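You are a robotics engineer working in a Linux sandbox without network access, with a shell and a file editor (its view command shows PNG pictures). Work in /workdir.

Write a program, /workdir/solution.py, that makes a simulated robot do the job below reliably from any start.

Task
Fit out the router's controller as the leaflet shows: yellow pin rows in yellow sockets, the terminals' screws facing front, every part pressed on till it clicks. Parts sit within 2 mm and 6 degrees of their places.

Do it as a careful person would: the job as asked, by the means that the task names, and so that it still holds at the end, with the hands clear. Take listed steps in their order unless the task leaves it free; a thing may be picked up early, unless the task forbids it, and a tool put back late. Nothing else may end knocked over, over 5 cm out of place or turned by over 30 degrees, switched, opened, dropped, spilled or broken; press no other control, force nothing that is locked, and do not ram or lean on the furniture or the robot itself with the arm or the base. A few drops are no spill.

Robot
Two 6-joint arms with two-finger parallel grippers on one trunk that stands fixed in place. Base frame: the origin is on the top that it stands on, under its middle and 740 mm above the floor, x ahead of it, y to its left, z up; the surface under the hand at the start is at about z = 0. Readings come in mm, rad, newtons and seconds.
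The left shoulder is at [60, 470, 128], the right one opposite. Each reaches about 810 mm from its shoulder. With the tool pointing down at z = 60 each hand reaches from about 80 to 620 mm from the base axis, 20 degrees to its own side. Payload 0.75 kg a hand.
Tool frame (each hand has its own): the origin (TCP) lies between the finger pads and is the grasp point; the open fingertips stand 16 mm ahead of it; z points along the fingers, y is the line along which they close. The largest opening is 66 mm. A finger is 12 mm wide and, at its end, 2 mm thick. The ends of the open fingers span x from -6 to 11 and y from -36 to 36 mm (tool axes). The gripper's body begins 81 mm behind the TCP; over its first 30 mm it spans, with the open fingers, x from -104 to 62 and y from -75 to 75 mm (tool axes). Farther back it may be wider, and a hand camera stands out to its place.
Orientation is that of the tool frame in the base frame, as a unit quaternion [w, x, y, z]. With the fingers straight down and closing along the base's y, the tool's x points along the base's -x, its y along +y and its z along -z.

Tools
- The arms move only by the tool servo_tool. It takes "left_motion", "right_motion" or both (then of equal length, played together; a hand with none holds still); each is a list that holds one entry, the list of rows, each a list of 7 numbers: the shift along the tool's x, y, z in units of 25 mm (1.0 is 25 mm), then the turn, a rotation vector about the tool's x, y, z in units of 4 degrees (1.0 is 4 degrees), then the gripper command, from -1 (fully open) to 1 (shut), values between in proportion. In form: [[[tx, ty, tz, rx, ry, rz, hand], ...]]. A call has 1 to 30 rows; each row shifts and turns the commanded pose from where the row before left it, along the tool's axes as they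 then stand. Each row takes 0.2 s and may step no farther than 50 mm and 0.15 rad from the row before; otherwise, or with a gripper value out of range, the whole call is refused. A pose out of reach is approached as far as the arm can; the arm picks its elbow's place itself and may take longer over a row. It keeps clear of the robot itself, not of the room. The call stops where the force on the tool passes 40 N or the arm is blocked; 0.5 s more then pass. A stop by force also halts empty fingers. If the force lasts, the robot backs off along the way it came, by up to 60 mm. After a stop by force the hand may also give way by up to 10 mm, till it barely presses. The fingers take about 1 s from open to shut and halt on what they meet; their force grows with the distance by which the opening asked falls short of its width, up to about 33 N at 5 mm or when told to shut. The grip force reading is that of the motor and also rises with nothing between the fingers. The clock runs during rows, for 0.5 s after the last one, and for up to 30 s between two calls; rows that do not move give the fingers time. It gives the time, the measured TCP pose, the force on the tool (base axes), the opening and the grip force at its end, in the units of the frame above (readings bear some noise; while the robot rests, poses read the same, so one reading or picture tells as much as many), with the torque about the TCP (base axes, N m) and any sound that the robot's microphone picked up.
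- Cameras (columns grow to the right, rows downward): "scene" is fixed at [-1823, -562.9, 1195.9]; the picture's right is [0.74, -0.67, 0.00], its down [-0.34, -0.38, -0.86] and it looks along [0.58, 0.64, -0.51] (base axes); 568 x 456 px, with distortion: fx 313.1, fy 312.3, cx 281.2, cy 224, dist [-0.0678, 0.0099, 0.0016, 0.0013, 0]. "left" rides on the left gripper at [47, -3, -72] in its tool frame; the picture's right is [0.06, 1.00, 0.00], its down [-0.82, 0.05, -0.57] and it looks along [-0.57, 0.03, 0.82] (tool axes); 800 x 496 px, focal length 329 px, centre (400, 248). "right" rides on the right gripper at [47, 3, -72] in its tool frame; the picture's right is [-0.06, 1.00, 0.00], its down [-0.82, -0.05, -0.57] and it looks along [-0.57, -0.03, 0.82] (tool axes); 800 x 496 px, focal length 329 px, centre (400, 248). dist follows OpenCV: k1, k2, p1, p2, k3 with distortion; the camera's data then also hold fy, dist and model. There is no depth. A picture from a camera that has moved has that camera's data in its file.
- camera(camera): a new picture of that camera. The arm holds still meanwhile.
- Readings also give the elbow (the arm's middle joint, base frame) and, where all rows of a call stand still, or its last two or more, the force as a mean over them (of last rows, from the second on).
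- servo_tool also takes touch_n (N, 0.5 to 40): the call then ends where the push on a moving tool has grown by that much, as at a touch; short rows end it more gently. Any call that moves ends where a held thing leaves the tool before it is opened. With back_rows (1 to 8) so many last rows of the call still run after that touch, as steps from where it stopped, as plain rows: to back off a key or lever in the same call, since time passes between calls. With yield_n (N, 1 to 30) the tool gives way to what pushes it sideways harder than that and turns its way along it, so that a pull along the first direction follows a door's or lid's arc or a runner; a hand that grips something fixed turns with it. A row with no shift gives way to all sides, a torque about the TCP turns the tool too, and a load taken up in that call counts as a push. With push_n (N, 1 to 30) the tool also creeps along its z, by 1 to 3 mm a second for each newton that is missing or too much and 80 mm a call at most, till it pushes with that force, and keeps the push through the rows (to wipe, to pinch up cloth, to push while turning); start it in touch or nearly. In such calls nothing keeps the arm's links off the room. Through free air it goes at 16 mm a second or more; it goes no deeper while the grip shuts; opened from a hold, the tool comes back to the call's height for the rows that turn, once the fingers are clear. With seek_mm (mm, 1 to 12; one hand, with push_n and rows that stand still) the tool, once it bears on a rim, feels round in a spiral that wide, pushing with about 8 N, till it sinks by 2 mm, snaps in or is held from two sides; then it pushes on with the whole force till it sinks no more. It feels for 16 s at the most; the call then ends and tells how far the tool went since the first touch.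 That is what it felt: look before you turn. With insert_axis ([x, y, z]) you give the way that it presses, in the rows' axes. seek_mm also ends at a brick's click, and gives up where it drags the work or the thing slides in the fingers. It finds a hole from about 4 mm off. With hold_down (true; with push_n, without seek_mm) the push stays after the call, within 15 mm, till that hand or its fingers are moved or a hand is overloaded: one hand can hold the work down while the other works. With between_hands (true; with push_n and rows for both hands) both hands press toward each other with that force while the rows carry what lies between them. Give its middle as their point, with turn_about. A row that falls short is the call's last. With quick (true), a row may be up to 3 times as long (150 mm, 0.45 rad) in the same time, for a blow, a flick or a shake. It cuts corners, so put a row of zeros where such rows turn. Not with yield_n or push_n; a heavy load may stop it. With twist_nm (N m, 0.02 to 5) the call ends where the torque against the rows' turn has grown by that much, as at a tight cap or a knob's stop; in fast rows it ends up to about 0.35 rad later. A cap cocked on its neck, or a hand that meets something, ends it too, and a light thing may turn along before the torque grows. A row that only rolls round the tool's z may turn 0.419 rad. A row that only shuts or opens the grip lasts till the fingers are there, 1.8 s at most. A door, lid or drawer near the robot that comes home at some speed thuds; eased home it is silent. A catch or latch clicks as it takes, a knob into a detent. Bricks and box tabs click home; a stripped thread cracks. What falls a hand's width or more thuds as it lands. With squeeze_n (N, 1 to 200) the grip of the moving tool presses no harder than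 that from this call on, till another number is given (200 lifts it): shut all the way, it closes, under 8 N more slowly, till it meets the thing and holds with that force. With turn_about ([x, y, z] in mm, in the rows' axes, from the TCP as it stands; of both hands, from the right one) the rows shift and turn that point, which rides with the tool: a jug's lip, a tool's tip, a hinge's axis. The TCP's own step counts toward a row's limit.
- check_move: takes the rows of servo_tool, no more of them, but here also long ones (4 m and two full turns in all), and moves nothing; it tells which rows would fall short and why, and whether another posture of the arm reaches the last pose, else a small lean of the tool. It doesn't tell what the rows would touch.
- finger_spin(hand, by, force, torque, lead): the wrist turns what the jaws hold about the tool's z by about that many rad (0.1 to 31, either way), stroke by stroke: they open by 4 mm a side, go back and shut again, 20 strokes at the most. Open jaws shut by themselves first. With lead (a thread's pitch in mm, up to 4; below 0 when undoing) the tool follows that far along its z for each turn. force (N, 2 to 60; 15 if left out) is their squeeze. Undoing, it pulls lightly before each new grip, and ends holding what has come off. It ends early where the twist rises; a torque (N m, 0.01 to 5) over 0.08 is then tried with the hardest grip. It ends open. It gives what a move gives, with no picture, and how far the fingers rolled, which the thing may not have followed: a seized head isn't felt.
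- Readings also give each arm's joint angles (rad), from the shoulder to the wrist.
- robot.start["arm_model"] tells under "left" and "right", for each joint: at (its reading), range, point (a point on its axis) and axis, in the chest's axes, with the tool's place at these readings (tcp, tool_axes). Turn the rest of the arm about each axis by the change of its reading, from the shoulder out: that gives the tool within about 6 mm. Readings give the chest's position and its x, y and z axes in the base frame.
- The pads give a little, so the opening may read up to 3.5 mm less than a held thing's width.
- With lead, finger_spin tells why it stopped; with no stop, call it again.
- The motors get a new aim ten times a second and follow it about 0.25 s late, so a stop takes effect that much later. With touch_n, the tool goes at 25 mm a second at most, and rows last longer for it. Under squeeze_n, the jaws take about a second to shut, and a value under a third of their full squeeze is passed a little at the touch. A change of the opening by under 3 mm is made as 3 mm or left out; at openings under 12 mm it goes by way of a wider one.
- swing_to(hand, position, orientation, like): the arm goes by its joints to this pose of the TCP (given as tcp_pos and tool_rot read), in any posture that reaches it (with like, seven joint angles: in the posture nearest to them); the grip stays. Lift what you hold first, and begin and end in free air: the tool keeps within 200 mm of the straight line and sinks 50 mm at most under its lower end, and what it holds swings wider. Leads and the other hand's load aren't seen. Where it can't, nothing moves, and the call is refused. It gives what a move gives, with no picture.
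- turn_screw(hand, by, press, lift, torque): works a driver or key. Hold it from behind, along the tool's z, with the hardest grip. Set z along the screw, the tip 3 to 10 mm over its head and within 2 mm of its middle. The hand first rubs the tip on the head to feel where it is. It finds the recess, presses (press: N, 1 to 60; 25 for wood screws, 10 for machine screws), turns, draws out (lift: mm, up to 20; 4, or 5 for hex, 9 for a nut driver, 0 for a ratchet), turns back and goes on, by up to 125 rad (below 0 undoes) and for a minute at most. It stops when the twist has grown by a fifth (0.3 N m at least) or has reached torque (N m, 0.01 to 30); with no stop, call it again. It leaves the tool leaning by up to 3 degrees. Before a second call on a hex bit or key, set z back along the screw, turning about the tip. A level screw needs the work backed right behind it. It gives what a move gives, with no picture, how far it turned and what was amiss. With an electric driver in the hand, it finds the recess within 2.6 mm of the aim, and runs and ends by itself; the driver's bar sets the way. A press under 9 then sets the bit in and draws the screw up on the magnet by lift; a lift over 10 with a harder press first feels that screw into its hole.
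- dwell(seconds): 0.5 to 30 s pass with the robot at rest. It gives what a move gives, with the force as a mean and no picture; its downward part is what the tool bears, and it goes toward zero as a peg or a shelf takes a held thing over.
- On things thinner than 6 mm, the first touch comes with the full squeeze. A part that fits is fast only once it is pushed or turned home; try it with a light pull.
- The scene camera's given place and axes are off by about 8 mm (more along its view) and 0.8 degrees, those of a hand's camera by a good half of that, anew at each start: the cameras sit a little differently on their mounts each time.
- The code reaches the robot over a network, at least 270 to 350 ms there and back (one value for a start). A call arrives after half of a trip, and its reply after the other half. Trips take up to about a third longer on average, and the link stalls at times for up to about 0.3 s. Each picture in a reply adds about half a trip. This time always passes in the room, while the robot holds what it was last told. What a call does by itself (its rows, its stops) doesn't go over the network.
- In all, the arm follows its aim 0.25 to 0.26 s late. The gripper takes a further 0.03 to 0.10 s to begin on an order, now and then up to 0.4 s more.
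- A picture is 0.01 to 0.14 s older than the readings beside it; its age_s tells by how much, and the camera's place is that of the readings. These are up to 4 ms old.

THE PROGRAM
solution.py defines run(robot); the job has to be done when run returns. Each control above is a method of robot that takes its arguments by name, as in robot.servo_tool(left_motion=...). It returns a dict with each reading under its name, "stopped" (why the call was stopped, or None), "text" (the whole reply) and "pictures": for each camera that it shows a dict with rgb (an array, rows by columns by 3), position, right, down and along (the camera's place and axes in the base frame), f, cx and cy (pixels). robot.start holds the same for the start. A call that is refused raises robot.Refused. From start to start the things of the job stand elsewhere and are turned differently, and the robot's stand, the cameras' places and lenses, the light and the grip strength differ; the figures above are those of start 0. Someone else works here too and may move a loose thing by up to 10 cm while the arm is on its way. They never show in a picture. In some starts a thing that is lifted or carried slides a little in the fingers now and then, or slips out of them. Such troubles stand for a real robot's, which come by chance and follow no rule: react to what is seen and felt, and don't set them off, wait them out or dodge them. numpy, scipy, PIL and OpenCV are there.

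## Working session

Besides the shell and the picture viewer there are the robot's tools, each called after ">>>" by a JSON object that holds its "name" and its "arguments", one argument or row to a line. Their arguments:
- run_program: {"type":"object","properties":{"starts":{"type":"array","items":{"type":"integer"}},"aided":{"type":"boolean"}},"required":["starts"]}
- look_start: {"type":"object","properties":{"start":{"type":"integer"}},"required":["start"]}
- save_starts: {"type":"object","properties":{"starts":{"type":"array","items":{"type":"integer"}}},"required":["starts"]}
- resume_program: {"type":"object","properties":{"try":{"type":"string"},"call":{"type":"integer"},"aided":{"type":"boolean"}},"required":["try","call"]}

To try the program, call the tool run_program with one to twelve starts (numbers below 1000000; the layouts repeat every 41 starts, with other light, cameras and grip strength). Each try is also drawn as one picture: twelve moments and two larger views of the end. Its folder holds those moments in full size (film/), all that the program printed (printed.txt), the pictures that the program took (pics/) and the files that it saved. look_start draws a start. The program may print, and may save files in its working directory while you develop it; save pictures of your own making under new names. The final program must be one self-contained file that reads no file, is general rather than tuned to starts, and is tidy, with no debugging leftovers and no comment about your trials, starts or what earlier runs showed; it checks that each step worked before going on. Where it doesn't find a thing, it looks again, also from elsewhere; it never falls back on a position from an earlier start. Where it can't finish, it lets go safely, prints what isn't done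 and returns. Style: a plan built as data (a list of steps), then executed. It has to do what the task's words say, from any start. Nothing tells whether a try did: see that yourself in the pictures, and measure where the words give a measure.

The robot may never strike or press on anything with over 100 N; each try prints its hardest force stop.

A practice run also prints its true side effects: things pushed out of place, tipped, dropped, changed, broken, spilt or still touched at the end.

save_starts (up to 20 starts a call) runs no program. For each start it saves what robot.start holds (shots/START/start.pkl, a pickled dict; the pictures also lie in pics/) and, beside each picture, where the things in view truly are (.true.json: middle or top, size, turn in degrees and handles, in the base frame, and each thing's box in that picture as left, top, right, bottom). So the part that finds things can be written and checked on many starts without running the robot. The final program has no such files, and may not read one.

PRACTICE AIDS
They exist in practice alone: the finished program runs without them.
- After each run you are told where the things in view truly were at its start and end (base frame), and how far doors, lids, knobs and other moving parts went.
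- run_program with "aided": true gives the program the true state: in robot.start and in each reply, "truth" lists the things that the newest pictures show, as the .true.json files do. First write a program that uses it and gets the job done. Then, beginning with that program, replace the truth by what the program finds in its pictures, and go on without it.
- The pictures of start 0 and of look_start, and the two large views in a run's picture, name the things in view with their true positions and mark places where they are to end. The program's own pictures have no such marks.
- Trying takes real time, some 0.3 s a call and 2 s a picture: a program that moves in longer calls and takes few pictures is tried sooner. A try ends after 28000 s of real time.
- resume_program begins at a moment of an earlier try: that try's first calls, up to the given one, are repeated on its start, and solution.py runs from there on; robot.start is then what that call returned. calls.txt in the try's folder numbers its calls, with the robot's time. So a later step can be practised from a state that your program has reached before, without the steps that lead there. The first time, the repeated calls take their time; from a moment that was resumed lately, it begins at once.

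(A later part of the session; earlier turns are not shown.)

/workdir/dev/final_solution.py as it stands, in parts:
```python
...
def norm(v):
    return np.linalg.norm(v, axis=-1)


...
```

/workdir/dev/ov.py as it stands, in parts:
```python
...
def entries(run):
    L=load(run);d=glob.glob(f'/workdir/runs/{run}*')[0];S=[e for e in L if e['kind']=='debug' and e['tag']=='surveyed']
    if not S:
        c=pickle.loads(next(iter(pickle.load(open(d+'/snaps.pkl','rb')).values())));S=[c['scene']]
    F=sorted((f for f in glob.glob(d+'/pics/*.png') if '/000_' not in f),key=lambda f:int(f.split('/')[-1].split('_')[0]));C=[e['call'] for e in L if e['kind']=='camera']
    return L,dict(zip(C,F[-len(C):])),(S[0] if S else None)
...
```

View /tmp/v/o.png

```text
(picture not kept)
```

```bash
cd /workdir/dev; cat src/h_scene.py src/k_cell.py
```

```text
# ---------------------------------------------------------------- what lies on the table

PLATES = {'board': (BOARD, 'board', (124, 190), 10, range(-12, 13, 4)),
          'mat': (MAT, 'mat', (170, 190), 10, range(-12, 13, 4)),
          'cover': (KINDS['cover'].shape, 'cream', (88, 196), 3, range(0, 180, 5))}
BOARD_HULL = np.concatenate([BOARD.corners[:-20],
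                             [block(*slab(12.2, 24.4, 10, 18.6, y)) + [-50, 0, 0] for y in (68, 24, -20, -66)]])
LEAFLET_HULL = np.array([[[x, y, z] for z, xs in ((0, (0, 193)), (266, (134, 140)))
                          for x in xs for y in (-211, 211)]], float)


class Part:
    """One of the kit's parts. socket is the seating that it was last let go at; seat is set once it is home."""

    def __init__(self, kind, sighting=None):
        self.kind, self.facing = kind, 0.
        self.socket = self.seat = None
        self.failures, self.passes, self.tamps, self.snags, self.tried = 0, 0, 0, 0, []
        self.T = self.found_at = self.distance = self.trust = None
        if sighting:
            self.update(sighting)

    def update(self, sighting):
        self.T, self.distance, self.trust = sighting.T, sighting.distance, sighting.trust

    def face(self, shot):
        """Weigh up on which side a terminal's screws show, and turn its pose round if they are on the other."""
        shape, turned = self.kind.shape, self.T @ pose(rz(180))
        pixels, colours, area = patch(shape, self.T, shot)
        bare = SUITS[MATERIAL[self.kind.colours[0]], colours]
        for sign, T in ((1, self.T), (-1, turned)):
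            screws = (painted(shape, T, shot, pixels) == MATERIAL['screw']) & (colours >= 0)
            self.facing += sign * area * (.7 - bare[screws]).sum() / 20
        if self.facing < 0:
            self.T, self.facing = turned, -self.facing

    def doubt(self, side, grasp):
        """What speaks against a grasp because much the same one has been tried on this part before."""
        return 1.5 * sum(side == other and gap(T, grasp.T)[1] < 20 for other, T in self.tried)

    @property
    def centre(self):
        return apply(self.T, self.kind.shape.middle)

    @property
    def hull(self):
        return apply(self.T, self.kind.hull)


class Scene:
    """The fixtures and the parts, as the pictures have shown them."""

    def __init__(self):
        self.calibration = Calibration()
        self.mounts, self.greys, self.parts, self.mistaken = {}, {}, [], []
        self.leaflet = None

    def fixture(self, name):
        return self.calibration.mark(name) if name in self.calibration.marks else None

    def goal(self, seating):
        return self.fixture('board') @ seating.seat.T @ seating.twin

    def surroundings(self):
        """The table, the wall and the next work places, which are the nearer the nearer the board is."""
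        board = self.fixture('board')
        return SURROUNDINGS + [0 if board is None else min(board[0, 3] - 250, 0), 0, 0]

    def obstacles(self, *without):
        bodies = [apply(T, hull) for T, hull in ((self.fixture('board'), BOARD_HULL), (self.fixture('mat'), MAT.corners),
                                                 (self.leaflet, LEAFLET_HULL)) if T is not None]
        return np.concatenate([NOTHING] + bodies + [part.hull for part in self.parts if part not in without])

    def ground(self, point):
        for name, half in (('board', (62, 95)), ('mat', (85, 95))):
            T = self.fixture(name)
            if T is not None and (np.abs(apply(inv(T), point)[:2]) < half).all():
                return 10.
        return 0.

    def place(self, shot, others=NOTHING):
        shot.place(self.calibration.tool(shot.side, shot.q), self.mounts[shot.side], others)

    def sight(self, name, shot, T, covariance, reaches):
        """Fit a flat thing to a picture and, if it is borne out, let it improve the calibration."""
        shape = PLATES[name][0]
        others = np.concatenate([NOTHING] + [part.hull for part in self.parts if part.kind.shape is not shape])
        turns = (0, 180) if name == 'cover' else (0,)
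        fits = [shot.fit(shape, T @ pose(rz(a)), covariance, reaches, others) for a in turns]
        T, covariance, edges = max(fits, key=lambda found: found[2])
        if edges < .5 or np.trace(covariance[:3, :3]) > 2:
            return None
        self.calibration.note(name, shape, shot, T, covariance)
        return T

    def calibrate(self, shots):
        """Find board, mat and cover in the pictures and fit the arms' errors to them."""
        self.calibration.sightings.clear()
        for shot in shots:
            self.place(shot)
            for name, (_, colour, size, height, turns) in PLATES.items():
                T, score = find_plate([shot], SUITS[MATERIAL[colour]], size, height, turns)
                if score > (.55 if name == 'cover' else .3):
                    self.sight(name, shot, T, spread(15, 3), (12, 12, 9, 7, 5, 3, 2, 2))
        for _ in range(2):
            self.calibration.solve(6)
            self.calibration.sightings.clear()
            for shot in shots:
                self.place(shot)
                for name in list(self.calibration.marks):
                    self.sight(name, shot, self.fixture(name), spread(8, 2), (9, 6, 4, 3, 2, 2))
        self.calibration.solve(4)
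        for shot in shots:
            self.place(shot)

    def find_leaflet(self, shots):
        """The leaflet's foot looks like the wall's, so the best line at each distance is tried and the outline decides."""
        paper = np.maximum(SUITS[MATERIAL['cream']], 1 - GROUND)
        found = []
        for near in np.arange(self.fixture('board')[0, 3] + 70, 640, 45):
            T, score = find_plate(shots, paper, (36, 420), 0, range(-24, 25, 2), near, near + 45)
            T = T @ shift(-18) @ SHEET_LEAN
            for reach in (9, 6, 4):
                for shot in shots:
                    T = shot.fit(SHEET, T, spread([3, 3, .1], [.03, .03, .8]), (reach,))[0]
            edges = [shot.fit(SHEET, T, spread(4, 1), (8, 5, 3, 2))[2] for shot in shots]
            found.append((np.mean(np.sort(edges)[-3:]) + .3 * score, T @ inv(SHEET_LEAN)))
        self.leaflet = max(found, key=lambda pair: pair[0])[1]

    def rest(self, kind, T, shot):
        """Slide a pose along the line of sight till the part lies on what is under it, and level it if it nearly is."""
        middle = kind.shape.middle
        if kind.stands or norm(lean(T)) < .25:
            T = nudge(T, np.r_[0, 0, 0, lean(T)], apply(T, middle))
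        ray = apply(T, middle) - shot.camera[:3, 3]
        lowest = apply(T, kind.hull)[..., 2].min()
        raised, low = (shift(*(ray * (height - lowest) / min(ray[2], -20))) @ T for height in (10, 0))
        return raised if self.ground(apply(raised, middle)) else low

    def locate(self, kind, shot, centre, former=None, effort=1):
        """Search a picture for a part's pose near a point; with more effort, also around the runners-up."""
        shape, found = kind.shape, []
        sockets = self.board_mask(shot, kind, self.fixture('board'))

        def weigh(starts):
            for T in starts:
                seen = Sighting(kind, shot, self.rest(kind, T, shot), spread(3, 2 if kind.stands else 7), T)
                seen.score *= 1 - .15 * np.clip((np.degrees(norm(lean(seen.T))) - 12) / 8, 0, 1) - .04 * (seen.T[2, 2] < -.9)
                if kind.name == 'fuse':  # the board's yellow sockets look much like it
                    body = shot.covered(apply(seen.T, kind.hull[0]))
                    own = min((body & ~sockets).sum() / (.45 * body.sum() + 1), 1)
                    seen.score, seen.trust = min(seen.score, own * seen.score), own * seen.trust
                found.append(seen)
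            return max(found, key=lambda seen: seen.score)

        starts = [] if former is None else [former]
        if kind.stands:
            best = weigh(starts + sweep(shape, shot, centre, STANDING, 16, 24 if kind.name == 'cover' else 12, 5))
            return weigh([best.T, best.T @ pose(rz(180))])
        best = weigh(starts + sweep(shape, shot, centre, FLAT, 14, 12, 6)
                     + sweep(shape, shot, centre, LEANING, 14, 12, 1 + 2 * effort))
        tried = []
        for _ in range(effort):
            fresh = [seen for seen in found if all(gap(seen.T, T)[1] > 12 for T in tried)]
            if not fresh or (tried and best.trust > .7):
                break
            tried.append(max(fresh, key=lambda seen: seen.score).T)
            best = weigh(sweep(shape, shot, apply(tried[-1], shape.middle), NEARBY @ tried[-1][:3, :3], 4, 17, 3))
        return best

    def spots(self, kind, shot, masked):
        """Where patches of a part's colours lie that nothing known accounts for."""
        mask = np.isin(LIKELIEST[shot.index], [MATERIAL[colour] for colour in kind.colours]) & ~masked
        count, labels = cv2.connectedComponents(cv2.dilate(mask.astype(np.uint8), np.ones((5, 5), np.uint8)))
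        areas, us, vs = (np.bincount(labels[mask], weights, count) for weights in (None, columns, rows))
        found = []
        for i in np.flatnonzero(areas > 12):
            pixel = np.array([us[i], vs[i]]) / areas[i]
            point = shot.ground(pixel, self.ground(shot.ground(pixel, 20)) + (14 if kind.stands else 9))
            far = norm(point - shot.camera[:3, 3])
            size = areas[i] * (far / FOCAL) ** 2
            if kind.area < size < 5 * kind.shape.radius ** 2 and -40 < point[0] < 660 and abs(point[1]) < 500 and far < 520:
                found.append(point)
        return found

    def board_mask(self, shot, kind, board):
        """The pixels where the board itself has a part's colours."""
        alike = {'black': list(COLOURS), 'green': ['teal'], 'red': ['orange']}.get(kind.colours[0], [])
        alike += ['gold', 'yellow', 'orange'] * bool({'yellow', 'orange'} & set(kind.colours)) + list(kind.colours)
        pieces = np.isin(BOARD.material[:-1], [MATERIAL[m] for m in alike])
        pieces &= (BOARD.half[:, 0] < 25) | (kind.colours[0] == 'black')
        return shot.covered(apply(board, BOARD.corners[pieces]), 4)

    def loose(self, kind=None):
        return [part for part in self.parts if not part.seat and kind in (None, part.kind)]

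    def forget(self, part):
        self.parts.remove(part)
        self.mistaken.append(part)

    def open_seats(self, kind):
        return [seat for seat in SEATS if seat.kind is kind and all(part.seat is not seat for part in self.parts)]

    def notice(self, shot, least=.15):
        """Add the parts that a picture shows for the first time, or better than before."""
        fixed = shot.covered(np.concatenate([apply(self.leaflet, LEAFLET_HULL), STAND]), 3) | (shot.hidden > 0)
        for kind in filter(self.open_seats, KINDS.values()):
            known = shot.covered([body for part in self.parts if part.trust > .65 or part.seat for body in part.hull], 4)
            complete = sum(part.trust > .65 for part in self.loose(kind)) >= len(self.open_seats(kind))
            for point in self.spots(kind, shot, fixed | known | self.board_mask(shot, kind, self.fixture('board'))):
                part = Part(kind, self.locate(kind, shot, point))
                doubtful = complete or any(other.kind is kind and norm(other.centre - part.centre) < 15
                                           for other in self.mistaken)
                rivals = [other for other in self.parts if norm(other.centre - part.centre) < 13 + 7 * (other.kind is kind)]
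                claims = [2 if other.seat else other.trust + .15 * (other.trust > .7) for other in rivals]
                if part.trust > max([.55 if doubtful else least] + claims):
                    self.parts = [other for other in self.parts if other not in rivals] + [part]
        for kind in KINDS.values():
            ranked, wanted = sorted(self.loose(kind), key=lambda part: -part.trust), len(self.open_seats(kind))
            spare = ranked[wanted + any(part.trust < .6 for part in ranked[:wanted]):]
            self.parts = [part for part in self.parts if part not in spare or (wanted and part.trust > .55)]

    def follow(self, part, shot, covariance, span, others=NOTHING, turns=(EYE,)):
        """A fresh sighting of a part that is near where it was thought to be, perhaps after one of some turns."""
        shape, cells = part.kind.shape, 26 if part.kind.name == 'cover' else 17
        found = [Sighting(part.kind, shot, part.T, covariance, None, others)]
        for T in sweep(shape, shot, part.centre, [R @ part.T[:3, :3] for R in turns], span, cells, min(len(turns), 3)):
            moved = apply(shift(*apply(T, shape.middle) - part.centre), others)
            found.append(Sighting(part.kind, shot, part.T if len(turns) == 1 else T, covariance, T, moved))
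        return max(found, key=lambda seen: seen.score)


# ---------------------------------------------------------------- looking and moving

SURVEY = [(430, 280, 280, 0, 0), (300, 250, 280, 0, 0), (170, 250, 280, 0, -8),
          (220, 300, 260, -150, 0), (260, 170, 250, -80, 0)]  # the left hand's x, y, z, turn and tilt
SEARCH = [np.array([x, y, 0.]) for x in (70, 260, 460) for y in (-380, -190, 0, 190, 380)]
RINGS = np.array([rz(a) @ [radius, 0, 0] for radius, pitch in ((0, 360), (5, 60), (10, 30)) for a in range(0, 360, pitch)])
UPRIGHT = np.cos(np.radians(7))
EDGE_ON = 6.  # a hand's own camera tells little about a part that is thinner than this
ALONG_PADS = np.array([1, 0, 1, 0, 1, 0])  # the ways in which a part can shift and turn between the fingers
ASSEMBLY = Shape(board_pieces() + [(*p[:2], p[2] + 16, p[3], p[4] + 41.2, *p[5:]) for p in cover_pieces()], 2.5)


def along(T, covariance):
    """A covariance given in a frame's own axes, in the outer ones."""
    B = np.kron(np.eye(2), T[:3, :3])
    return B @ covariance @ B.T


class Cell:
    """The robot at its table: gets its hands to places and finds things."""

    def __init__(self, robot):
        self.scene = Scene()
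        self.arms = {side: Arm(robot, side, self.scene.calibration) for side in SHOULDER}
        self.planner = Planner(self.scene, self.arms)
        self.searched = []
        for side, arm in self.arms.items():
            arm.partner = self.arms[OTHER[side]]

    def look(self, arm, masking=True):
        shot = arm.shoot()
        shot.develop(self.scene.greys[arm.side])
        self.scene.place(shot, arm.partner.bodies(arm.partner.q) if masking else NOTHING)
        return shot

    def park(self, arm):
        if gap(arm.tool, home(arm.side))[0] > 25:
            self.travel(arm, home(arm.side), False)

    def travel(self, arm, goal, make_way=True):
        """Take an arm through free air to a tool pose or to joint readings."""
        q = goal if goal.ndim == 1 else self.scene.calibration.joints(arm.side, goal)
        if q is None:
            raise Trouble(f'the {arm.side} arm does not reach')
        if make_way:
            self.park(arm.partner)
        if not arm.sure:
            arm.settle()
        for via in self.planner.route(arm, q):
            arm.sweep(via)

    def overlook(self, arm, rise):
        """One hand's pictures of the table; they also show its camera's colour cast and its place on the hand."""
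        scene, side, shots = self.scene, arm.side, []
        sign = np.sign(SHOULDER[side][1])
        for x, y, z, yaw, tilt in SURVEY:
            self.travel(arm, inverse(side, pose(rz(sign * yaw) @ ry(-tilt) @ DOWN, (x - rise, sign * y, z + rise))))
            shots.append(arm.shoot())
            DEBUG('survey', shots[-1])
        self.park(arm)
        scene.greys[side] = table_grey([shot.rgb for shot in shots])
        for shot in shots:
            shot.develop(scene.greys[side])
        scene.mounts[side] = fit_fingers(np.max([shot.image for shot in shots], 0), arm.mount, arm.opening)[0]
        return shots

    def survey(self):
        """Look the table over with both hands, again from higher up if need be; calibrate the arms and find the parts."""
        scene, shots = self.scene, []
        for rise in (0, 25, 50):
            try:
                for arm in sorted(self.arms.values(), key=lambda arm: -abs(arm.tool[1, 3])):
                    self.travel(arm, shift(z=15) @ home(arm.side), False)
                shots += [shot for arm in self.arms.values() for shot in self.overlook(arm, rise)]
            except Trouble as trouble:
                print(f'Looking again: {trouble}.')
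                continue
            scene.calibrate(shots)
            if scene.fixture('board') is not None:
                break
        else:
            raise Trouble('the board is not in sight')
        scene.find_leaflet(shots)
        for shot in shots:
            scene.notice(shot)
        DEBUG('surveyed', None, scene=scene)

    def scanned(self, kind, point):
        """The directions from which a place has been looked at for the sake of one kind of part."""
        return [line for other, place, line in self.searched if other is kind and norm(place - point) < 40]

    def scan(self, kind, point, least):
        """Look for parts around a point, from a new direction."""
        try:
            arm, q, line = self.planner.view(point, (250, 320), self.scanned(kind, point))
        except Trouble:
            return self.searched.append((kind, point, UP))
        self.searched.append((kind, point, line))
        arm.width = WIDEST
        self.travel(arm, q)
        shot = self.look(arm)
        self.scene.notice(shot, least)
        DEBUG('search', shot, scene=self.scene)

    def find(self, kind):
        """The likeliest loose part of a kind; if none is known, the table is searched, from where one was last missed."""
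        missed = [part.centre * [1, 1, 0] for part in self.scene.mistaken if part.kind is kind][-1:]
        origin = (missed or [[260, 0, 0]])[0]
        for _ in range(2 * len(SEARCH)):
            if self.scene.loose(kind):
                return min(self.scene.loose(kind), key=lambda part: part.failures - part.trust)
            self.scan(kind, min(missed + SEARCH, key=lambda at: (len(self.scanned(kind, at)), norm(at - origin))), .25)
        raise Trouble(f'no {kind.name} is to be found')

    def observe(self, part, lines):
        """Bring a hand to where it has a good view of a part, from a direction that is not among these yet."""
        nearest = 235 if part.kind.name == 'cover' else 150
        arm, q, line = self.planner.view(part.centre, (nearest, nearest + 50, nearest + 120), lines, part)
        lines.append(line)
        arm.width = WIDEST
        self.travel(arm, q)
        return arm

    def examine(self, part):
        """Look closely at a part, from other sides if need be, till its pose is certain."""
        scene, kind, lines, keyed = self.scene, part.kind, [], 'terminal' in part.kind.name
        part.trust = part.facing = 0.
        for _ in range(4):
            shot = self.look(self.observe(part, lines))
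            seen = scene.locate(kind, shot, part.centre, part.T, 4)
            DEBUG('examine', shot, kind=kind, seen=seen, before=part.T)
            if seen.trust > max(part.trust - .1, .4):
                if keyed and gap(seen.T @ pose(rz(180)), part.T)[1] < 20:
                    seen.T = seen.T @ pose(rz(180))
                part.facing *= gap(seen.T, part.T)[1] < 20
                part.update(seen)
                if keyed:
                    part.face(shot)
                    DEBUG('facing', None, facing=part.facing)
            if part.trust > .62 and (part.facing > 1 or not keyed):
                break
            if part.trust == 0 and seen.trust < .1 * len(lines):
                break
        if part.trust == 0:
            scene.forget(part)
        for neighbour in scene.loose():
            if neighbour is not part and norm(neighbour.centre - part.centre) < 75 and neighbour.distance > 200:
                seen = scene.locate(neighbour.kind, shot, neighbour.centre, neighbour.T)
                if seen.trust > .45:
                    neighbour.update(seen)
        scene.notice(shot, .42)
        if part not in scene.parts:
            raise Trouble(f'the {kind.name} is not where it was')
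        if part.T[2, 2] > UPRIGHT:
            part.T = nudge(part.T, np.r_[0, 0, 0, lean(part.T)], part.centre)

    def refind(self, arm, shot, covariance, others, swings=True):
        """A sighting of a held part that may have slid, or swung about the line between the fingertips."""
        seen = self.scene.follow(arm.part, shot, covariance, 5, others)
        if seen.trust < .4 and swings:
            turns = [rot(np.radians(a) * arm.tool[:3, 1]) for a in range(-90, 91, 6)]
            swung = self.scene.follow(arm.part, shot, covariance, 14, others, turns)
            seen = swung if swung.trust > max(seen.trust + .15, .3) else seen
        return seen

    def inspect(self, arm, shot=None, others=NOTHING, fresh=False):
        """Measure how a freshly taken part sits in the fingers; later, change that only if it has clearly slid or swung."""
        part, shot = arm.part, shot or self.look(arm, masking=False)
        part.T, points = shot.tool @ arm.hold, part.kind.hull.reshape(-1, 3)
        turn = np.array([1, 1.5, 1]) * (.4 if part.T[2, 2] > UPRIGHT else 1)
        firm = along(shot.tool, spread([.6, .4, .6], turn) if fresh else spread(.03, .1))
        seen = Sighting(part.kind, shot, part.T, firm, None, others, 4)
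        loose = along(shot.tool, spread([1, .4, 1], [1, 5, 1])) + spread([0, 0, 2], 0)
        slid = self.refind(arm, shot, loose, others, arm.opening > EDGE_ON)
        moved = norm(shot.pixels(apply(slid.T, points)) - shot.pixels(apply(seen.T, points))).max()
        if moved > 2 and slid.edges > seen.edges + .05 and slid.score > seen.score + .12 * abs(seen.score):
            seen, fresh = slid, True
        DEBUG('inspect', shot, kind=part.kind, seen=seen, before=part.T, px=moved)
        if seen.trust < .15 and (fresh or max(seen.match, seen.edges) < .5) and arm.opening > EDGE_ON:
            raise Trouble(f'the {part.kind.name} is not in the hand as expected')
        if fresh:
            part.T, arm.hold = seen.T, inv(shot.tool) @ seen.T

    def sight_board(self, shot, part, board):
        """Fit the board to a picture that shows a part at it: its pose, and the bodies on it that may hide the part."""
        scene = self.scene
        rest = [other for other in scene.parts if other is not part]
        covers = [other for other in rest if other.seat and other.kind.name == 'cover']
        hulls = np.concatenate([other.hull for other in scene.parts if other not in covers])
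        shape, fits = ASSEMBLY if covers else BOARD, []
        for aside in RINGS @ shot.camera[:3, :3].T:
            fits.append(shot.fit(shape, board, spread(3, 1), (10, 7, 5, 3, 2, 2), hulls, shift(*aside) @ board))
            if fits[-1][2] > .55:
                break
        DEBUG('board', shot, T=max(fits, key=lambda found: found[2])[0], before=board, edges=max(found[2] for found in fits), covered=bool(covers))
        board, _, edges = max(fits, key=lambda found: found[2])
        if edges < .35:
            raise Trouble('the board is not clearly seen')
        fixed = board @ inv(scene.fixture('board'))
        alike = [apply(fixed, other.hull) for other in rest if set(other.kind.colours) & set(part.kind.colours)]
        shot.plain[scene.board_mask(shot, part.kind, board) | shot.covered(np.concatenate([NOTHING] + alike), 3)] = .08
        return board, np.concatenate([apply(board, BOARD_HULL)] + [apply(fixed, other.hull) for other in rest if other.seat])

    def post(self, arm):
        """Bring the other hand to where it sees the held part and the board from the side; None if it can't get there."""
        try:
            watcher, q, _ = self.planner.view(arm.part.centre - 8 * UP, (190, 230, 270, 320), [], arm.part, arm)
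            watcher.width = WIDEST
            self.travel(watcher, q, False)
        except Trouble:
            return None
        return watcher

    def witness(self, watcher, arm, board):
        """Put a hold right by what the other hand sees, mainly along the holding hand's own line of sight."""
        part, shot = arm.part, self.look(watcher, masking=False)
        hand = apply(arm.tool, np.concatenate([finger_outline(arm.opening + 1), HAND_BODY]))
        self.scene.place(shot, hand)
        there, others = self.sight_board(shot, part, self.scene.fixture('board'))
        across = there @ inv(board)
        self.scene.place(shot, apply(across, hand))
        part.T = across @ part.T
        covariance = spread([.4 if arm.opening > EDGE_ON else 1.5, .3, 2], [1, 4, 1])
        seen = self.refind(arm, shot, along(arm.tool @ pose(ry(-28)), covariance), others, arm.opening < EDGE_ON)
        DEBUG('witness', shot, kind=part.kind, seen=seen, before=part.T)
        if seen.trust > (.25 if arm.opening < EDGE_ON else .4):
            change = unstep(inv(across @ arm.tool) @ seen.T @ inv(arm.hold))
            arm.hold = step(change * (ALONG_PADS if arm.opening < EDGE_ON else 1)) @ arm.hold
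        part.T = arm.tool @ arm.hold

    def gauge(self, arm, option, board, watcher):
        """The board's pose as an arm has to take it, and how far the held part's lower corners are from their places."""
        part = arm.part
        part.T = arm.tool @ arm.hold
        if part.kind.name != 'cover' or not watcher:
            shot = self.look(arm)
            board, others = self.sight_board(shot, part, board)
            if arm.opening > EDGE_ON or not watcher:
                self.inspect(arm, shot, others)
        if watcher:
            self.witness(watcher, arm, board)
        miss = apply(inv(board @ option.seat.T) @ part.T, part.kind.foot) - apply(option.twin, part.kind.foot)
        DEBUG('gauge', None, miss=miss.mean(0), worst=norm(miss[:, :2]).max(), tilt=np.ptp(miss[:, 2]))
        return board, miss

    def check(self, arm, part):
        """How far a part in its socket is above its place, and its slope along its x and y; None if it isn't seen there."""
        scene, shot, middle = self.scene, self.look(arm), part.kind.shape.middle
        part.T = scene.goal(part.socket)
        try:
            board, others = self.sight_board(shot, part, scene.fixture('board'))
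        except Trouble:
            return None
        ideal = part.T = board @ part.socket.seat.T @ part.socket.twin
        seen = scene.follow(part, shot, spread([.25, .25, 3], [4, 4, 1]), 4, others)
        DEBUG('check', shot, kind=part.kind, seen=seen, before=part.T)
        part.T, stands = scene.goal(part.socket), inv(ideal) @ seen.T
        moved = apply(stands, middle) - middle
        return np.r_[moved[2], stands[2, :2]] if seen.trust > .3 and norm(moved[:2]) < 2.5 else None
```

```bash
cd /workdir/dev; export OMP_NUM_THREADS=1 OPENBLAS_NUM_THREADS=1; cat rec.py; cat src/i_arm.py; grep -E 'PICK|gripped|Backing|PUT|SHOVE|Done|Giving' ../runs/038_start64/printed.txt | sed -n 44,64p | cut -c1-135
```

```text
# ---- dev recorder
import pickle, time
LOG=[];COUNTER=[0]
class Rec:
    def __init__(s,robot): s.r=robot; s.start=robot.start; s.Refused=robot.Refused; LOG.append(dict(kind='start',o={k:v for k,v in robot.start.items() if k!='pictures'}))
    def __getattr__(s,n):
        f=getattr(s.r,n)
        def g(**k):
            if COUNTER[0]>800: raise KeyboardInterrupt
            if CELL: SNAPS[COUNTER[0]]=snapshot(CELL[0])
            t=time.time(); o=f(**k); COUNTER[0]+=1
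            LOG.append(dict(kind=n,args=k,o={a:b for a,b in o.items() if a!='pictures'},real=time.time()-t,call=COUNTER[0],cpu=time.process_time())); return o
        return g
def note(**k): LOG.append(dict(kind='note',**k))
def save(): pickle.dump(LOG,open('log.pkl','wb'));pickle.dump(SNAPS,open('snaps.pkl','wb'))
CELL=[];SNAPS={}
def snapshot(c):
    sc=c.scene
    return pickle.dumps(dict(terms=sc.calibration.terms,marks=sc.calibration.marks,scene={k:v for k,v in vars(sc).items() if k not in('calibration','parts','mistaken')},
        parts=[{**vars(p),'kind':p.kind.name,'seat':SEATS.index(p.seat) if p.seat else None,'socket':(SEATS.index(p.socket.seat),p.socket.twin) if p.socket else None} for p in sc.parts],
        arms={s:{**{k:v for k,v in vars(a).items() if k not in('robot','calibration','partner')},'part':sc.parts.index(a.part) if a.part in sc.parts else None} for s,a in c.arms.items()}))
def restore(robot,blob):
    d=pickle.loads(blob);c=Fitter.__new__(Fitter);c.searched=[];sc=c.scene=Scene();sc.calibration.terms=d['terms'];sc.calibration.marks=d['marks'];vars(sc).update(d['scene']);c.arms={}
    for v in d['parts']:
        p=Part.__new__(Part);vars(p).update(v);p.kind=KINDS[v['kind']];p.seat=None if v['seat'] is None else SEATS[v['seat']];sc.parts.append(p);p.tamps=v.get('tamps',0);p.snags=v.get('snags',0);p.socket=None
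        k=v.get('socket') or (p.seat and (v['seat'],inv(sc.fixture('board')@p.seat.T)@p.T))
        if k: p.socket=Option(0,0,Grasp(EYE,0),0);p.socket.seat,p.socket.twin=SEATS[k[0]],k[1]
    for s,v in d['arms'].items():
        a=c.arms[s]=Arm.__new__(Arm);vars(a).update(v);a.robot=robot;a.calibration=sc.calibration;a.part=None if v['part'] is None else sc.parts[v['part']]
    for s,a in c.arms.items(): a.partner=c.arms[OTHER[s]]
    c.planner=Planner(sc,c.arms);return c
def f6(T): return np.r_[T[:3,3],np.degrees(rotvec(T))].round(1).tolist()
def DEBUG(tag,shot,**k):
    e=dict(kind='debug',tag=tag,call=COUNTER[0]);txt=''
    if shot is not None: e.update(side=shot.side,q=shot.q,opening=shot.opening,tool=shot.tool,camera=shot.camera,bodies=shot.bodies)
    for a,b in k.items():
        if a=='seen': e.update(T=b.T,trust=b.trust);txt+=f' trust {b.trust:.2f} share {b.share:.2f}'
        elif a=='kind': e['name']=b.name;txt+=' '+b.name
        elif a=='scene':
            e.update(mounts=b.mounts,greys=b.greys,terms={s:x.copy() for s,x in b.calibration.terms.items()},marks={s:x.copy() for s,x in b.calibration.marks.items()},leaflet=b.leaflet,parts=[(p.kind.name,p.T,p.trust) for p in b.parts])
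            txt+=f" board {b.calibration.marks['board'].round(2)} "+' '.join(f'{p.kind.name[:3]}{p.centre.round().astype(int).tolist()}{p.trust:.2f}' for p in b.parts).replace(', ',',')
        else:
            e[a]=b
            if a not in('before','T','covariance'): txt+=f' {a} {np.round(b,2).tolist() if isinstance(b,(float,np.ndarray,np.floating)) else b}'
    if 'before' in e:
        F=shot.tool if tag in('inspect','close_in') else np.eye(4);m=KINDS[e['name']].shape.middle if 'name' in e else np.zeros(3);x=offset(e['T'],e['before'],m)
        txt+=f" moved {np.r_[x[:3]@F[:3,:3],np.degrees(x[3:]@F[:3,:3])].round(1).tolist()}"
    LOG.append(e)
    if tag not in('survey','follow'): print(COUNTER[0],tag+txt,flush=True)


# ---------------------------------------------------------------- the arms

SAG = np.array([0, 3.3, 2.2, 0, 0, 0]) * 1e-3
STIFFNESS = np.array([145., 225., 280., 53., 70., 36.])
BAND, BAND_PER_LOAD = np.array([1.4, 7.5, 4.5, .9, 1.5, 0]) * 1e-3, np.array([0, 1.4, 0, 0, 0, 0]) * 1e-3
WIGGLE = np.outer([-1, 1, -1, 1, 0], np.radians([0, 0, 0, 0, 0, 1.4]))
SIGNS = {'left': np.array([-1, 1, 1, -1, 1, -1]), 'right': np.ones(6)}
WIDEST = 66.


class Trouble(Exception):
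    """A step did not work out."""


MISHAPS = (Trouble, ValueError, cv2.error)  # the last two come of a picture to which nothing can be fitted


def eased(rows):
    """Shares of a way that takes so many rows at full speed, starting and ending gently."""
    count = int(np.ceil(rows)) + 2
    speed = np.minimum(np.minimum(np.arange(1, count + 1) / 2, np.arange(count, 0, -1) ** 1.5 / 6), 1)
    return np.cumsum(speed) / speed.sum()


class Arm:
    """One arm: its joint readings q, the aim that its motors were given, and the part that it holds.

    Friction keeps a joint still while its aim is within a band, so moves lead by that much and then let up.
    Very small steps are not passed on to the motors, so the last rows of a move also wiggle the wrist a little.
    """

    def __init__(self, robot, side, calibration):
        self.robot, self.side, self.calibration = robot, side, calibration
        self.q = self.opening = self.part = self.hold = self.partner = None
        self.bias, self.band, self.clicks = np.zeros(6), BAND.copy(), 0
        self.read(robot.start)
        self.aim, self.sure, self.width = self.q, False, WIDEST
        self.mount = inv(forward(side, self.q)) @ camera_pose(robot.start['pictures'][side])

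    @property
    def tool(self):
        return self.calibration.tool(self.side, self.q)

    @property
    def grasp(self):
        return Grasp(inv(self.hold), self.opening + 1)

    def bodies(self, q, opening=None):
        """Forearm, hand and load at these readings."""
        _, points, _ = chain(self.side, self.calibration.true_joints(self.side, q))
        hand = [hand_corners(round(opening or max(self.width, self.opening)))]
        if self.part:
            hand.append(apply(self.hold, self.part.kind.hull))
        forearm = beam(points[2], points[3], 42)
        return np.concatenate([[forearm], apply(self.calibration.tool(self.side, q), np.concatenate(hand))])

    def neutral(self, q):
        """The aim at which the motors just bear the arm's weight at these readings."""
        return q - SAG * weight_torques(self.side, q) + self.bias

    def friction(self, loads):
        return self.band + BAND_PER_LOAD * np.abs(loads)

    def read(self, reply):
        """The joint readings are rounded more coarsely than the tool's place, which therefore refines them."""
        q = np.delete(reply[self.side + '_joint angles'], 2) * SIGNS[self.side]
        tool, points, axes = chain(self.side, q)
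        J = np.cross(axes, tool[:3, 3] - points)
        self.q = q + J @ np.linalg.solve(J.T @ J + 1e4 * EYE, reply[self.side + '_tcp_pos'] - tool[:3, 3])
        self.opening = reply[self.side + '_opening']
        self.listen(reply)
        if self.part:
            self.part.T = self.tool @ self.hold

    def listen(self, reply):
        self.clicks += any(word in str(reply.get('heard')) for word in ('snap', 'click'))

    def shoot(self):
        reply = self.robot.camera(camera=self.side)
        picture = reply['pictures'][self.side]
        self.listen(reply)
        self.q = inverse(self.side, camera_pose(picture) @ inv(self.mount))
        return Shot(self.side, self.q, self.opening, picture['rgb'][::-1, ::-1])

    def settle(self):
        """In free air, make the motors' aim known again."""
        self.bias = np.zeros(6)
        aim = self.neutral(self.q)
        T = forward(self.side, aim)
        try:
            self.read(self.robot.swing_to(hand=self.side, position=T[:3, 3].tolist(),
                                          orientation=np.roll(Rotation.from_matrix(T[:3, :3]).as_quat(), 1).tolist(),
                                          like=np.insert(aim * SIGNS[self.side], 2, 0).tolist()))
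        except self.robot.Refused:
            return
        self.aim, self.sure = aim, True

    def send(self, aims):
        rows, T = [], forward(self.side, self.aim)
        for aim in aims:
            goal = forward(self.side, aim)
            mm, deg = gap(T, goal)
            for left in range(int(max(mm / 49, deg / 8.4)) + 1, 0, -1):
                x = unstep(inv(T) @ goal) / left
                rows.append(np.r_[x[:3] / 25, np.degrees(x[3:]) / 4, 1 - 2 * self.width / WIDEST].tolist())
                T = T @ step(x)
        for first in range(0, len(rows), 30):
            try:
                reply = self.robot.servo_tool(**{self.side + '_motion': [rows[first:first + 30]]})
                self.read(reply)
            except self.robot.Refused:
                reply = {'stopped': 'refused'}
            if reply['stopped'] or any('out of reach' in key for key in reply):
                for arm in (self, self.partner):  # a stop resets the aims of both arms
                    arm.aim, arm.sure = arm.neutral(arm.q), False
                raise Trouble(f'the {self.side} arm was held up')
        self.aim = aims[-1]

    def follow(self, way, free=True):
        """Go through joint readings, one for each row; in free air, learn from where the joints come to rest."""
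        aims, before, sense = [], self.q, np.zeros(6)
        for q in way:
            moved = np.abs(q - before) > 5e-4
            sense, before = np.where(moved, np.sign(q - before), sense), np.where(moved, q, before)
            aims.append(self.neutral(q) + sense * self.friction(weight_torques(self.side, q)))
        aims = np.array(aims + aims[-1:] * 2 + [self.neutral(way[-1]) if free else aims[-1]] * 2)
        if free or not self.part or self.part.kind.shape.radius < 30:
            aims[-len(WIGGLE):] += WIGGLE
        self.send(aims)
        DEBUG('follow', None, miss=way[-1] - self.q, sense=sense, free=free, bias=self.bias.copy(), band=self.band.copy(), arm=self.side, q=self.q)
        if free and (not self.sure or np.abs(way[-1] - self.q)[:5].max() > .02):
            self.settle()
        elif free:
            miss = np.clip(way[-1] - self.q, -6e-3, 6e-3)
            self.bias += .35 * miss
            self.band[1:3] = np.clip(self.band + .15 * miss * sense, 0, 2 * BAND)[1:3]

    def sweep(self, goal):
        """Go to these readings with all joints turning evenly."""
        poses = [forward(self.side, q) for q in np.linspace(self.q, goal, 9)]
        mm, deg = 8 * np.max([gap(a, b) for a, b in zip(poses, poses[1:])], 0)
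        self.follow([self.q + t * (goal - self.q) for t in eased(max(mm / 44, deg / 7.8))])

    def slide(self, T, free=True):
        """Bring the tool to a pose in a straight line; slowly if it is to touch something."""
        here = self.tool
        mm, deg = gap(here, T)
        way = [self.calibration.joints(self.side, blend(here, T, t)) for t in eased(max(mm / (12 if free else 3), deg / 6))]
        if any(q is None for q in way):
            raise Trouble(f'the {self.side} arm does not reach')
        self.follow(way, free)

    def press(self, force, point, way=(0, 0, 0)):
        """Push straight down on a point with about this force (N) and let up at once, as a long push drives a part too deep.

        The hand goes a little way meanwhile.
        """
        _, points, axes = chain(self.side, self.q)
        torques = np.cross(axes, point - points) @ -UP / 1000
        q = self.calibration.joints(self.side, shift(*way) @ self.tool)
        if q is None:
            raise Trouble(f'the {self.side} arm does not reach')

        def aim(push):
            lead = np.sign(push) * self.friction(weight_torques(self.side, q) - push * torques) * (np.arange(6) == 1)
            return self.neutral(q) + torques * push / STIFFNESS + lead

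        self.send([self.aim + t * (aim(force) - self.aim) for t in (.5, .85, 1, 1)] + [aim(min(force, 2))] * 2)

    def grip(self, width):
        self.width = float(np.clip(width, 0, WIDEST))
        self.send([self.aim])
301 gripped opening 13.4 width 11.1 miss [-0.69, -1.48, -0.71]
Backing off: the right arm was held up.
307 PICK driver side right cost 3.19 at [328.0, -17.0, 23.0] tilt 49.63 width 11.1 opening 25.1 lean 34.25
313 gripped opening 11.9 width 11.1 miss [-0.67, -0.37, 0.38]
Done: fit the stepper drivers.
344 PICK module side left cost 0.84 at [134.0, 224.0, 7.0] tilt 0.0 width 13.1 opening 27.1 lean 0.0
350 gripped opening 12.5 width 13.1 miss [0.01, -0.12, 0.33]
Done: fit the processor module.
376 PICK relay side left cost 1.61 at [407.0, -48.0, 10.0] tilt 89.86 width 19.7 opening 33.7 lean 15.19
386 gripped opening 19.0 width 19.7 miss [1.02, -0.42, -0.48]
400 gripped opening 14.9 width 15.6 miss [-0.69, -0.12, -0.7]
Done: fit the relay.
432 PICK fuse side left cost 6.06 at [85.0, 89.0, -0.0] tilt 88.67 width 19.1 opening 33.1 lean 31.33
442 gripped opening 18.1 width 19.1 miss [-0.3, 0.09, -1.36]
Backing off: the fuse is not in the hand as expected.
456 gripped opening 4.3 width 5.1 miss [-0.8, 1.13, 0.11]
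Done: fit the fuse.
486 PICK motor terminal side left cost 0.2 at [365.0, 218.0, 22.0] tilt 0.0 width 12.0 opening 26.0 lean 0.0
492 gripped opening 11.3 width 12.0 miss [-1.04, 0.52, -0.14]
514 PICK motor terminal side left cost 0.2 at [329.0, 225.0, 23.0] tilt 0.0 width 12.0 opening 26.0 lean 0.0
520 gripped opening 11.3 width 12.0 miss [0.2, 0.26, -0.37]
```

```bash
cd /workdir/dev; export OMP_NUM_THREADS=1 OPENBLAS_NUM_THREADS=1; cat > t116.py <<'E'
from ov import *
L,d,S=entries(sys.argv[1]);last=None;at=np.array(eval(sys.argv[4]))
for e in L:
    if e['kind'] not in('debug','start','note') and int(sys.argv[2])<=e['call']<=int(sys.argv[3]):
        o=e['o'];side='left' if 'left_motion' in e['args'] or e['args'].get('camera')=='left' or e['args'].get('hand')=='left' else 'right'
        t=[t for t in o.get('truth',[]) if norm(np.array(t['centre'])-at)<25]
        if t and str(t[0])!=last:
            last=str(t[0]);print(e['call'],e['kind'][:5],side[0],'F',o.get(side+'_force'),'op',o.get(side+'_opening'),(o.get('stopped') or '')[:60],{k:v for k,v in t[0].items() if k not in('name','boxes','box')})
E
python3 t116.py 038_start64 28 330 329,-13,20 | cut -c1-260 | head -70
```

```text
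28 camer r F None op None  {'centre': [329.0, -13.0, 20.0], 'size': [15.0, 20.0, 22.0], 'yaw': -152.0, 'tilt': 90, 'foot_top_z': [12.0, 27.0]}
37 servo l F [3.5, -5.3, 0.1] op 19.6  {'centre': [329.0, -13.0, 20.0], 'size': [15.0, 20.0, 22.0], 'yaw': -150.0, 'tilt': 90, 'foot_top_z': [12.0, 27.0]}
38 servo l F [-3.2, 6.1, -1.7] op 0.0 stopped in row 5 (left hand): the held thing left the tool;  {'centre': [329.0, -13.0, 19.0], 'size': [15.0, 20.0, 22.0], 'yaw': 120.0, 'tilt': 93, 'foot_top_z': [11.0, 28.0]}
52 servo r F [-1.6, -3.5, -1.3] op 0.0 stopped in row 6 (right hand): the held thing left the tool; {'centre': [329.0, -14.0, 20.0], 'size': [15.0, 20.0, 22.0], 'yaw': -72.0, 'tilt': 87, 'foot_top_z': [12.0, 28.0]}
64 servo r F [-6.9, -7.6, -3.7] op 25.1  {'centre': [329.0, -14.0, 20.0], 'size': [15.0, 20.0, 22.0], 'yaw': -84.0, 'tilt': 87, 'foot_top_z': [11.0, 28.0]}
74 servo r F [-3.0, -6.2, -0.7] op 19.6  {'centre': [329.0, -14.0, 20.0], 'size': [15.0, 20.0, 22.0], 'yaw': -83.0, 'tilt': 86, 'foot_top_z': [11.0, 28.0]}
75 servo r F [-0.1, 1.2, 0.9] op 0.0 stopped in row 5 (right hand): the held thing left the tool; {'centre': [329.0, -14.0, 20.0], 'size': [15.0, 20.0, 22.0], 'yaw': -76.0, 'tilt': 84, 'foot_top_z': [11.0, 29.0]}
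87 servo r F [0.7, 0.9, 0.8] op 19.6  {'centre': [329.0, -14.0, 20.0], 'size': [15.0, 20.0, 22.0], 'yaw': -78.0, 'tilt': 84, 'foot_top_z': [11.0, 29.0]}
88 servo r F [1.3, 0.6, 0.5] op 0.0 stopped in row 8 (right hand): the held thing left the tool; {'centre': [329.0, -14.0, 21.0], 'size': [15.0, 20.0, 22.0], 'yaw': -74.0, 'tilt': 78, 'foot_top_z': [11.0, 30.0]}
99 servo r F [-3.3, -3.6, -0.3] op 20.2  {'centre': [329.0, -14.0, 21.0], 'size': [15.0, 20.0, 22.0], 'yaw': -75.0, 'tilt': 79, 'foot_top_z': [11.0, 30.0]}
100 servo r F [-0.1, -0.6, -1.1] op 0.0 stopped in row 4 (right hand): the held thing left the tool; {'centre': [329.0, -15.0, 21.0], 'size': [15.0, 20.0, 22.0], 'yaw': -75.0, 'tilt': 77, 'foot_top_z': [11.0, 31.0]}
112 servo r F [-5.1, -7.2, -0.4] op 25.2  {'centre': [329.0, -15.0, 21.0], 'size': [15.0, 20.0, 22.0], 'yaw': -77.0, 'tilt': 77, 'foot_top_z': [10.0, 31.0]}
125 servo l F [0.3, -0.2, 0.9] op 0.0 stopped in row 6 (left hand): the held thing left the tool;  {'centre': [328.0, -12.0, 19.0], 'size': [15.0, 20.0, 22.0], 'yaw': 136.0, 'tilt': 98, 'foot_top_z': [10.0, 29.0]}
190 servo l F [1.7, -2.2, 4.5] op 9.8  {'centre': [350.0, -4.0, 30.0], 'size': [15.0, 20.0, 22.0], 'yaw': -90.0, 'tilt': 0, 'foot_top_z': [19.0, 41.0]}
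192 servo l F [-0.5, -0.4, -1.3] op 9.8  {'centre': [328.0, -12.0, 19.0], 'size': [15.0, 20.0, 22.0], 'yaw': 136.0, 'tilt': 98, 'foot_top_z': [10.0, 29.0]}
195 servo l F [-2.3, 3.8, 3.1] op 9.8  {'centre': [351.0, -4.0, 26.0], 'size': [15.0, 20.0, 22.0], 'yaw': -90.0, 'tilt': 0, 'foot_top_z': [15.0, 37.0]}
196 servo l F [4.1, -5.8, 8.8] op 9.8  {'centre': [351.0, -4.0, 25.0], 'size': [15.0, 20.0, 22.0], 'yaw': -90.0, 'tilt': 0, 'foot_top_z': [14.0, 36.0]}
197 servo l F [7.1, -11.9, 8.5] op 9.8  {'centre': [351.0, -4.0, 23.0], 'size': [15.0, 20.0, 22.0], 'yaw': -90.0, 'tilt': 0, 'foot_top_z': [12.0, 34.0]}
```

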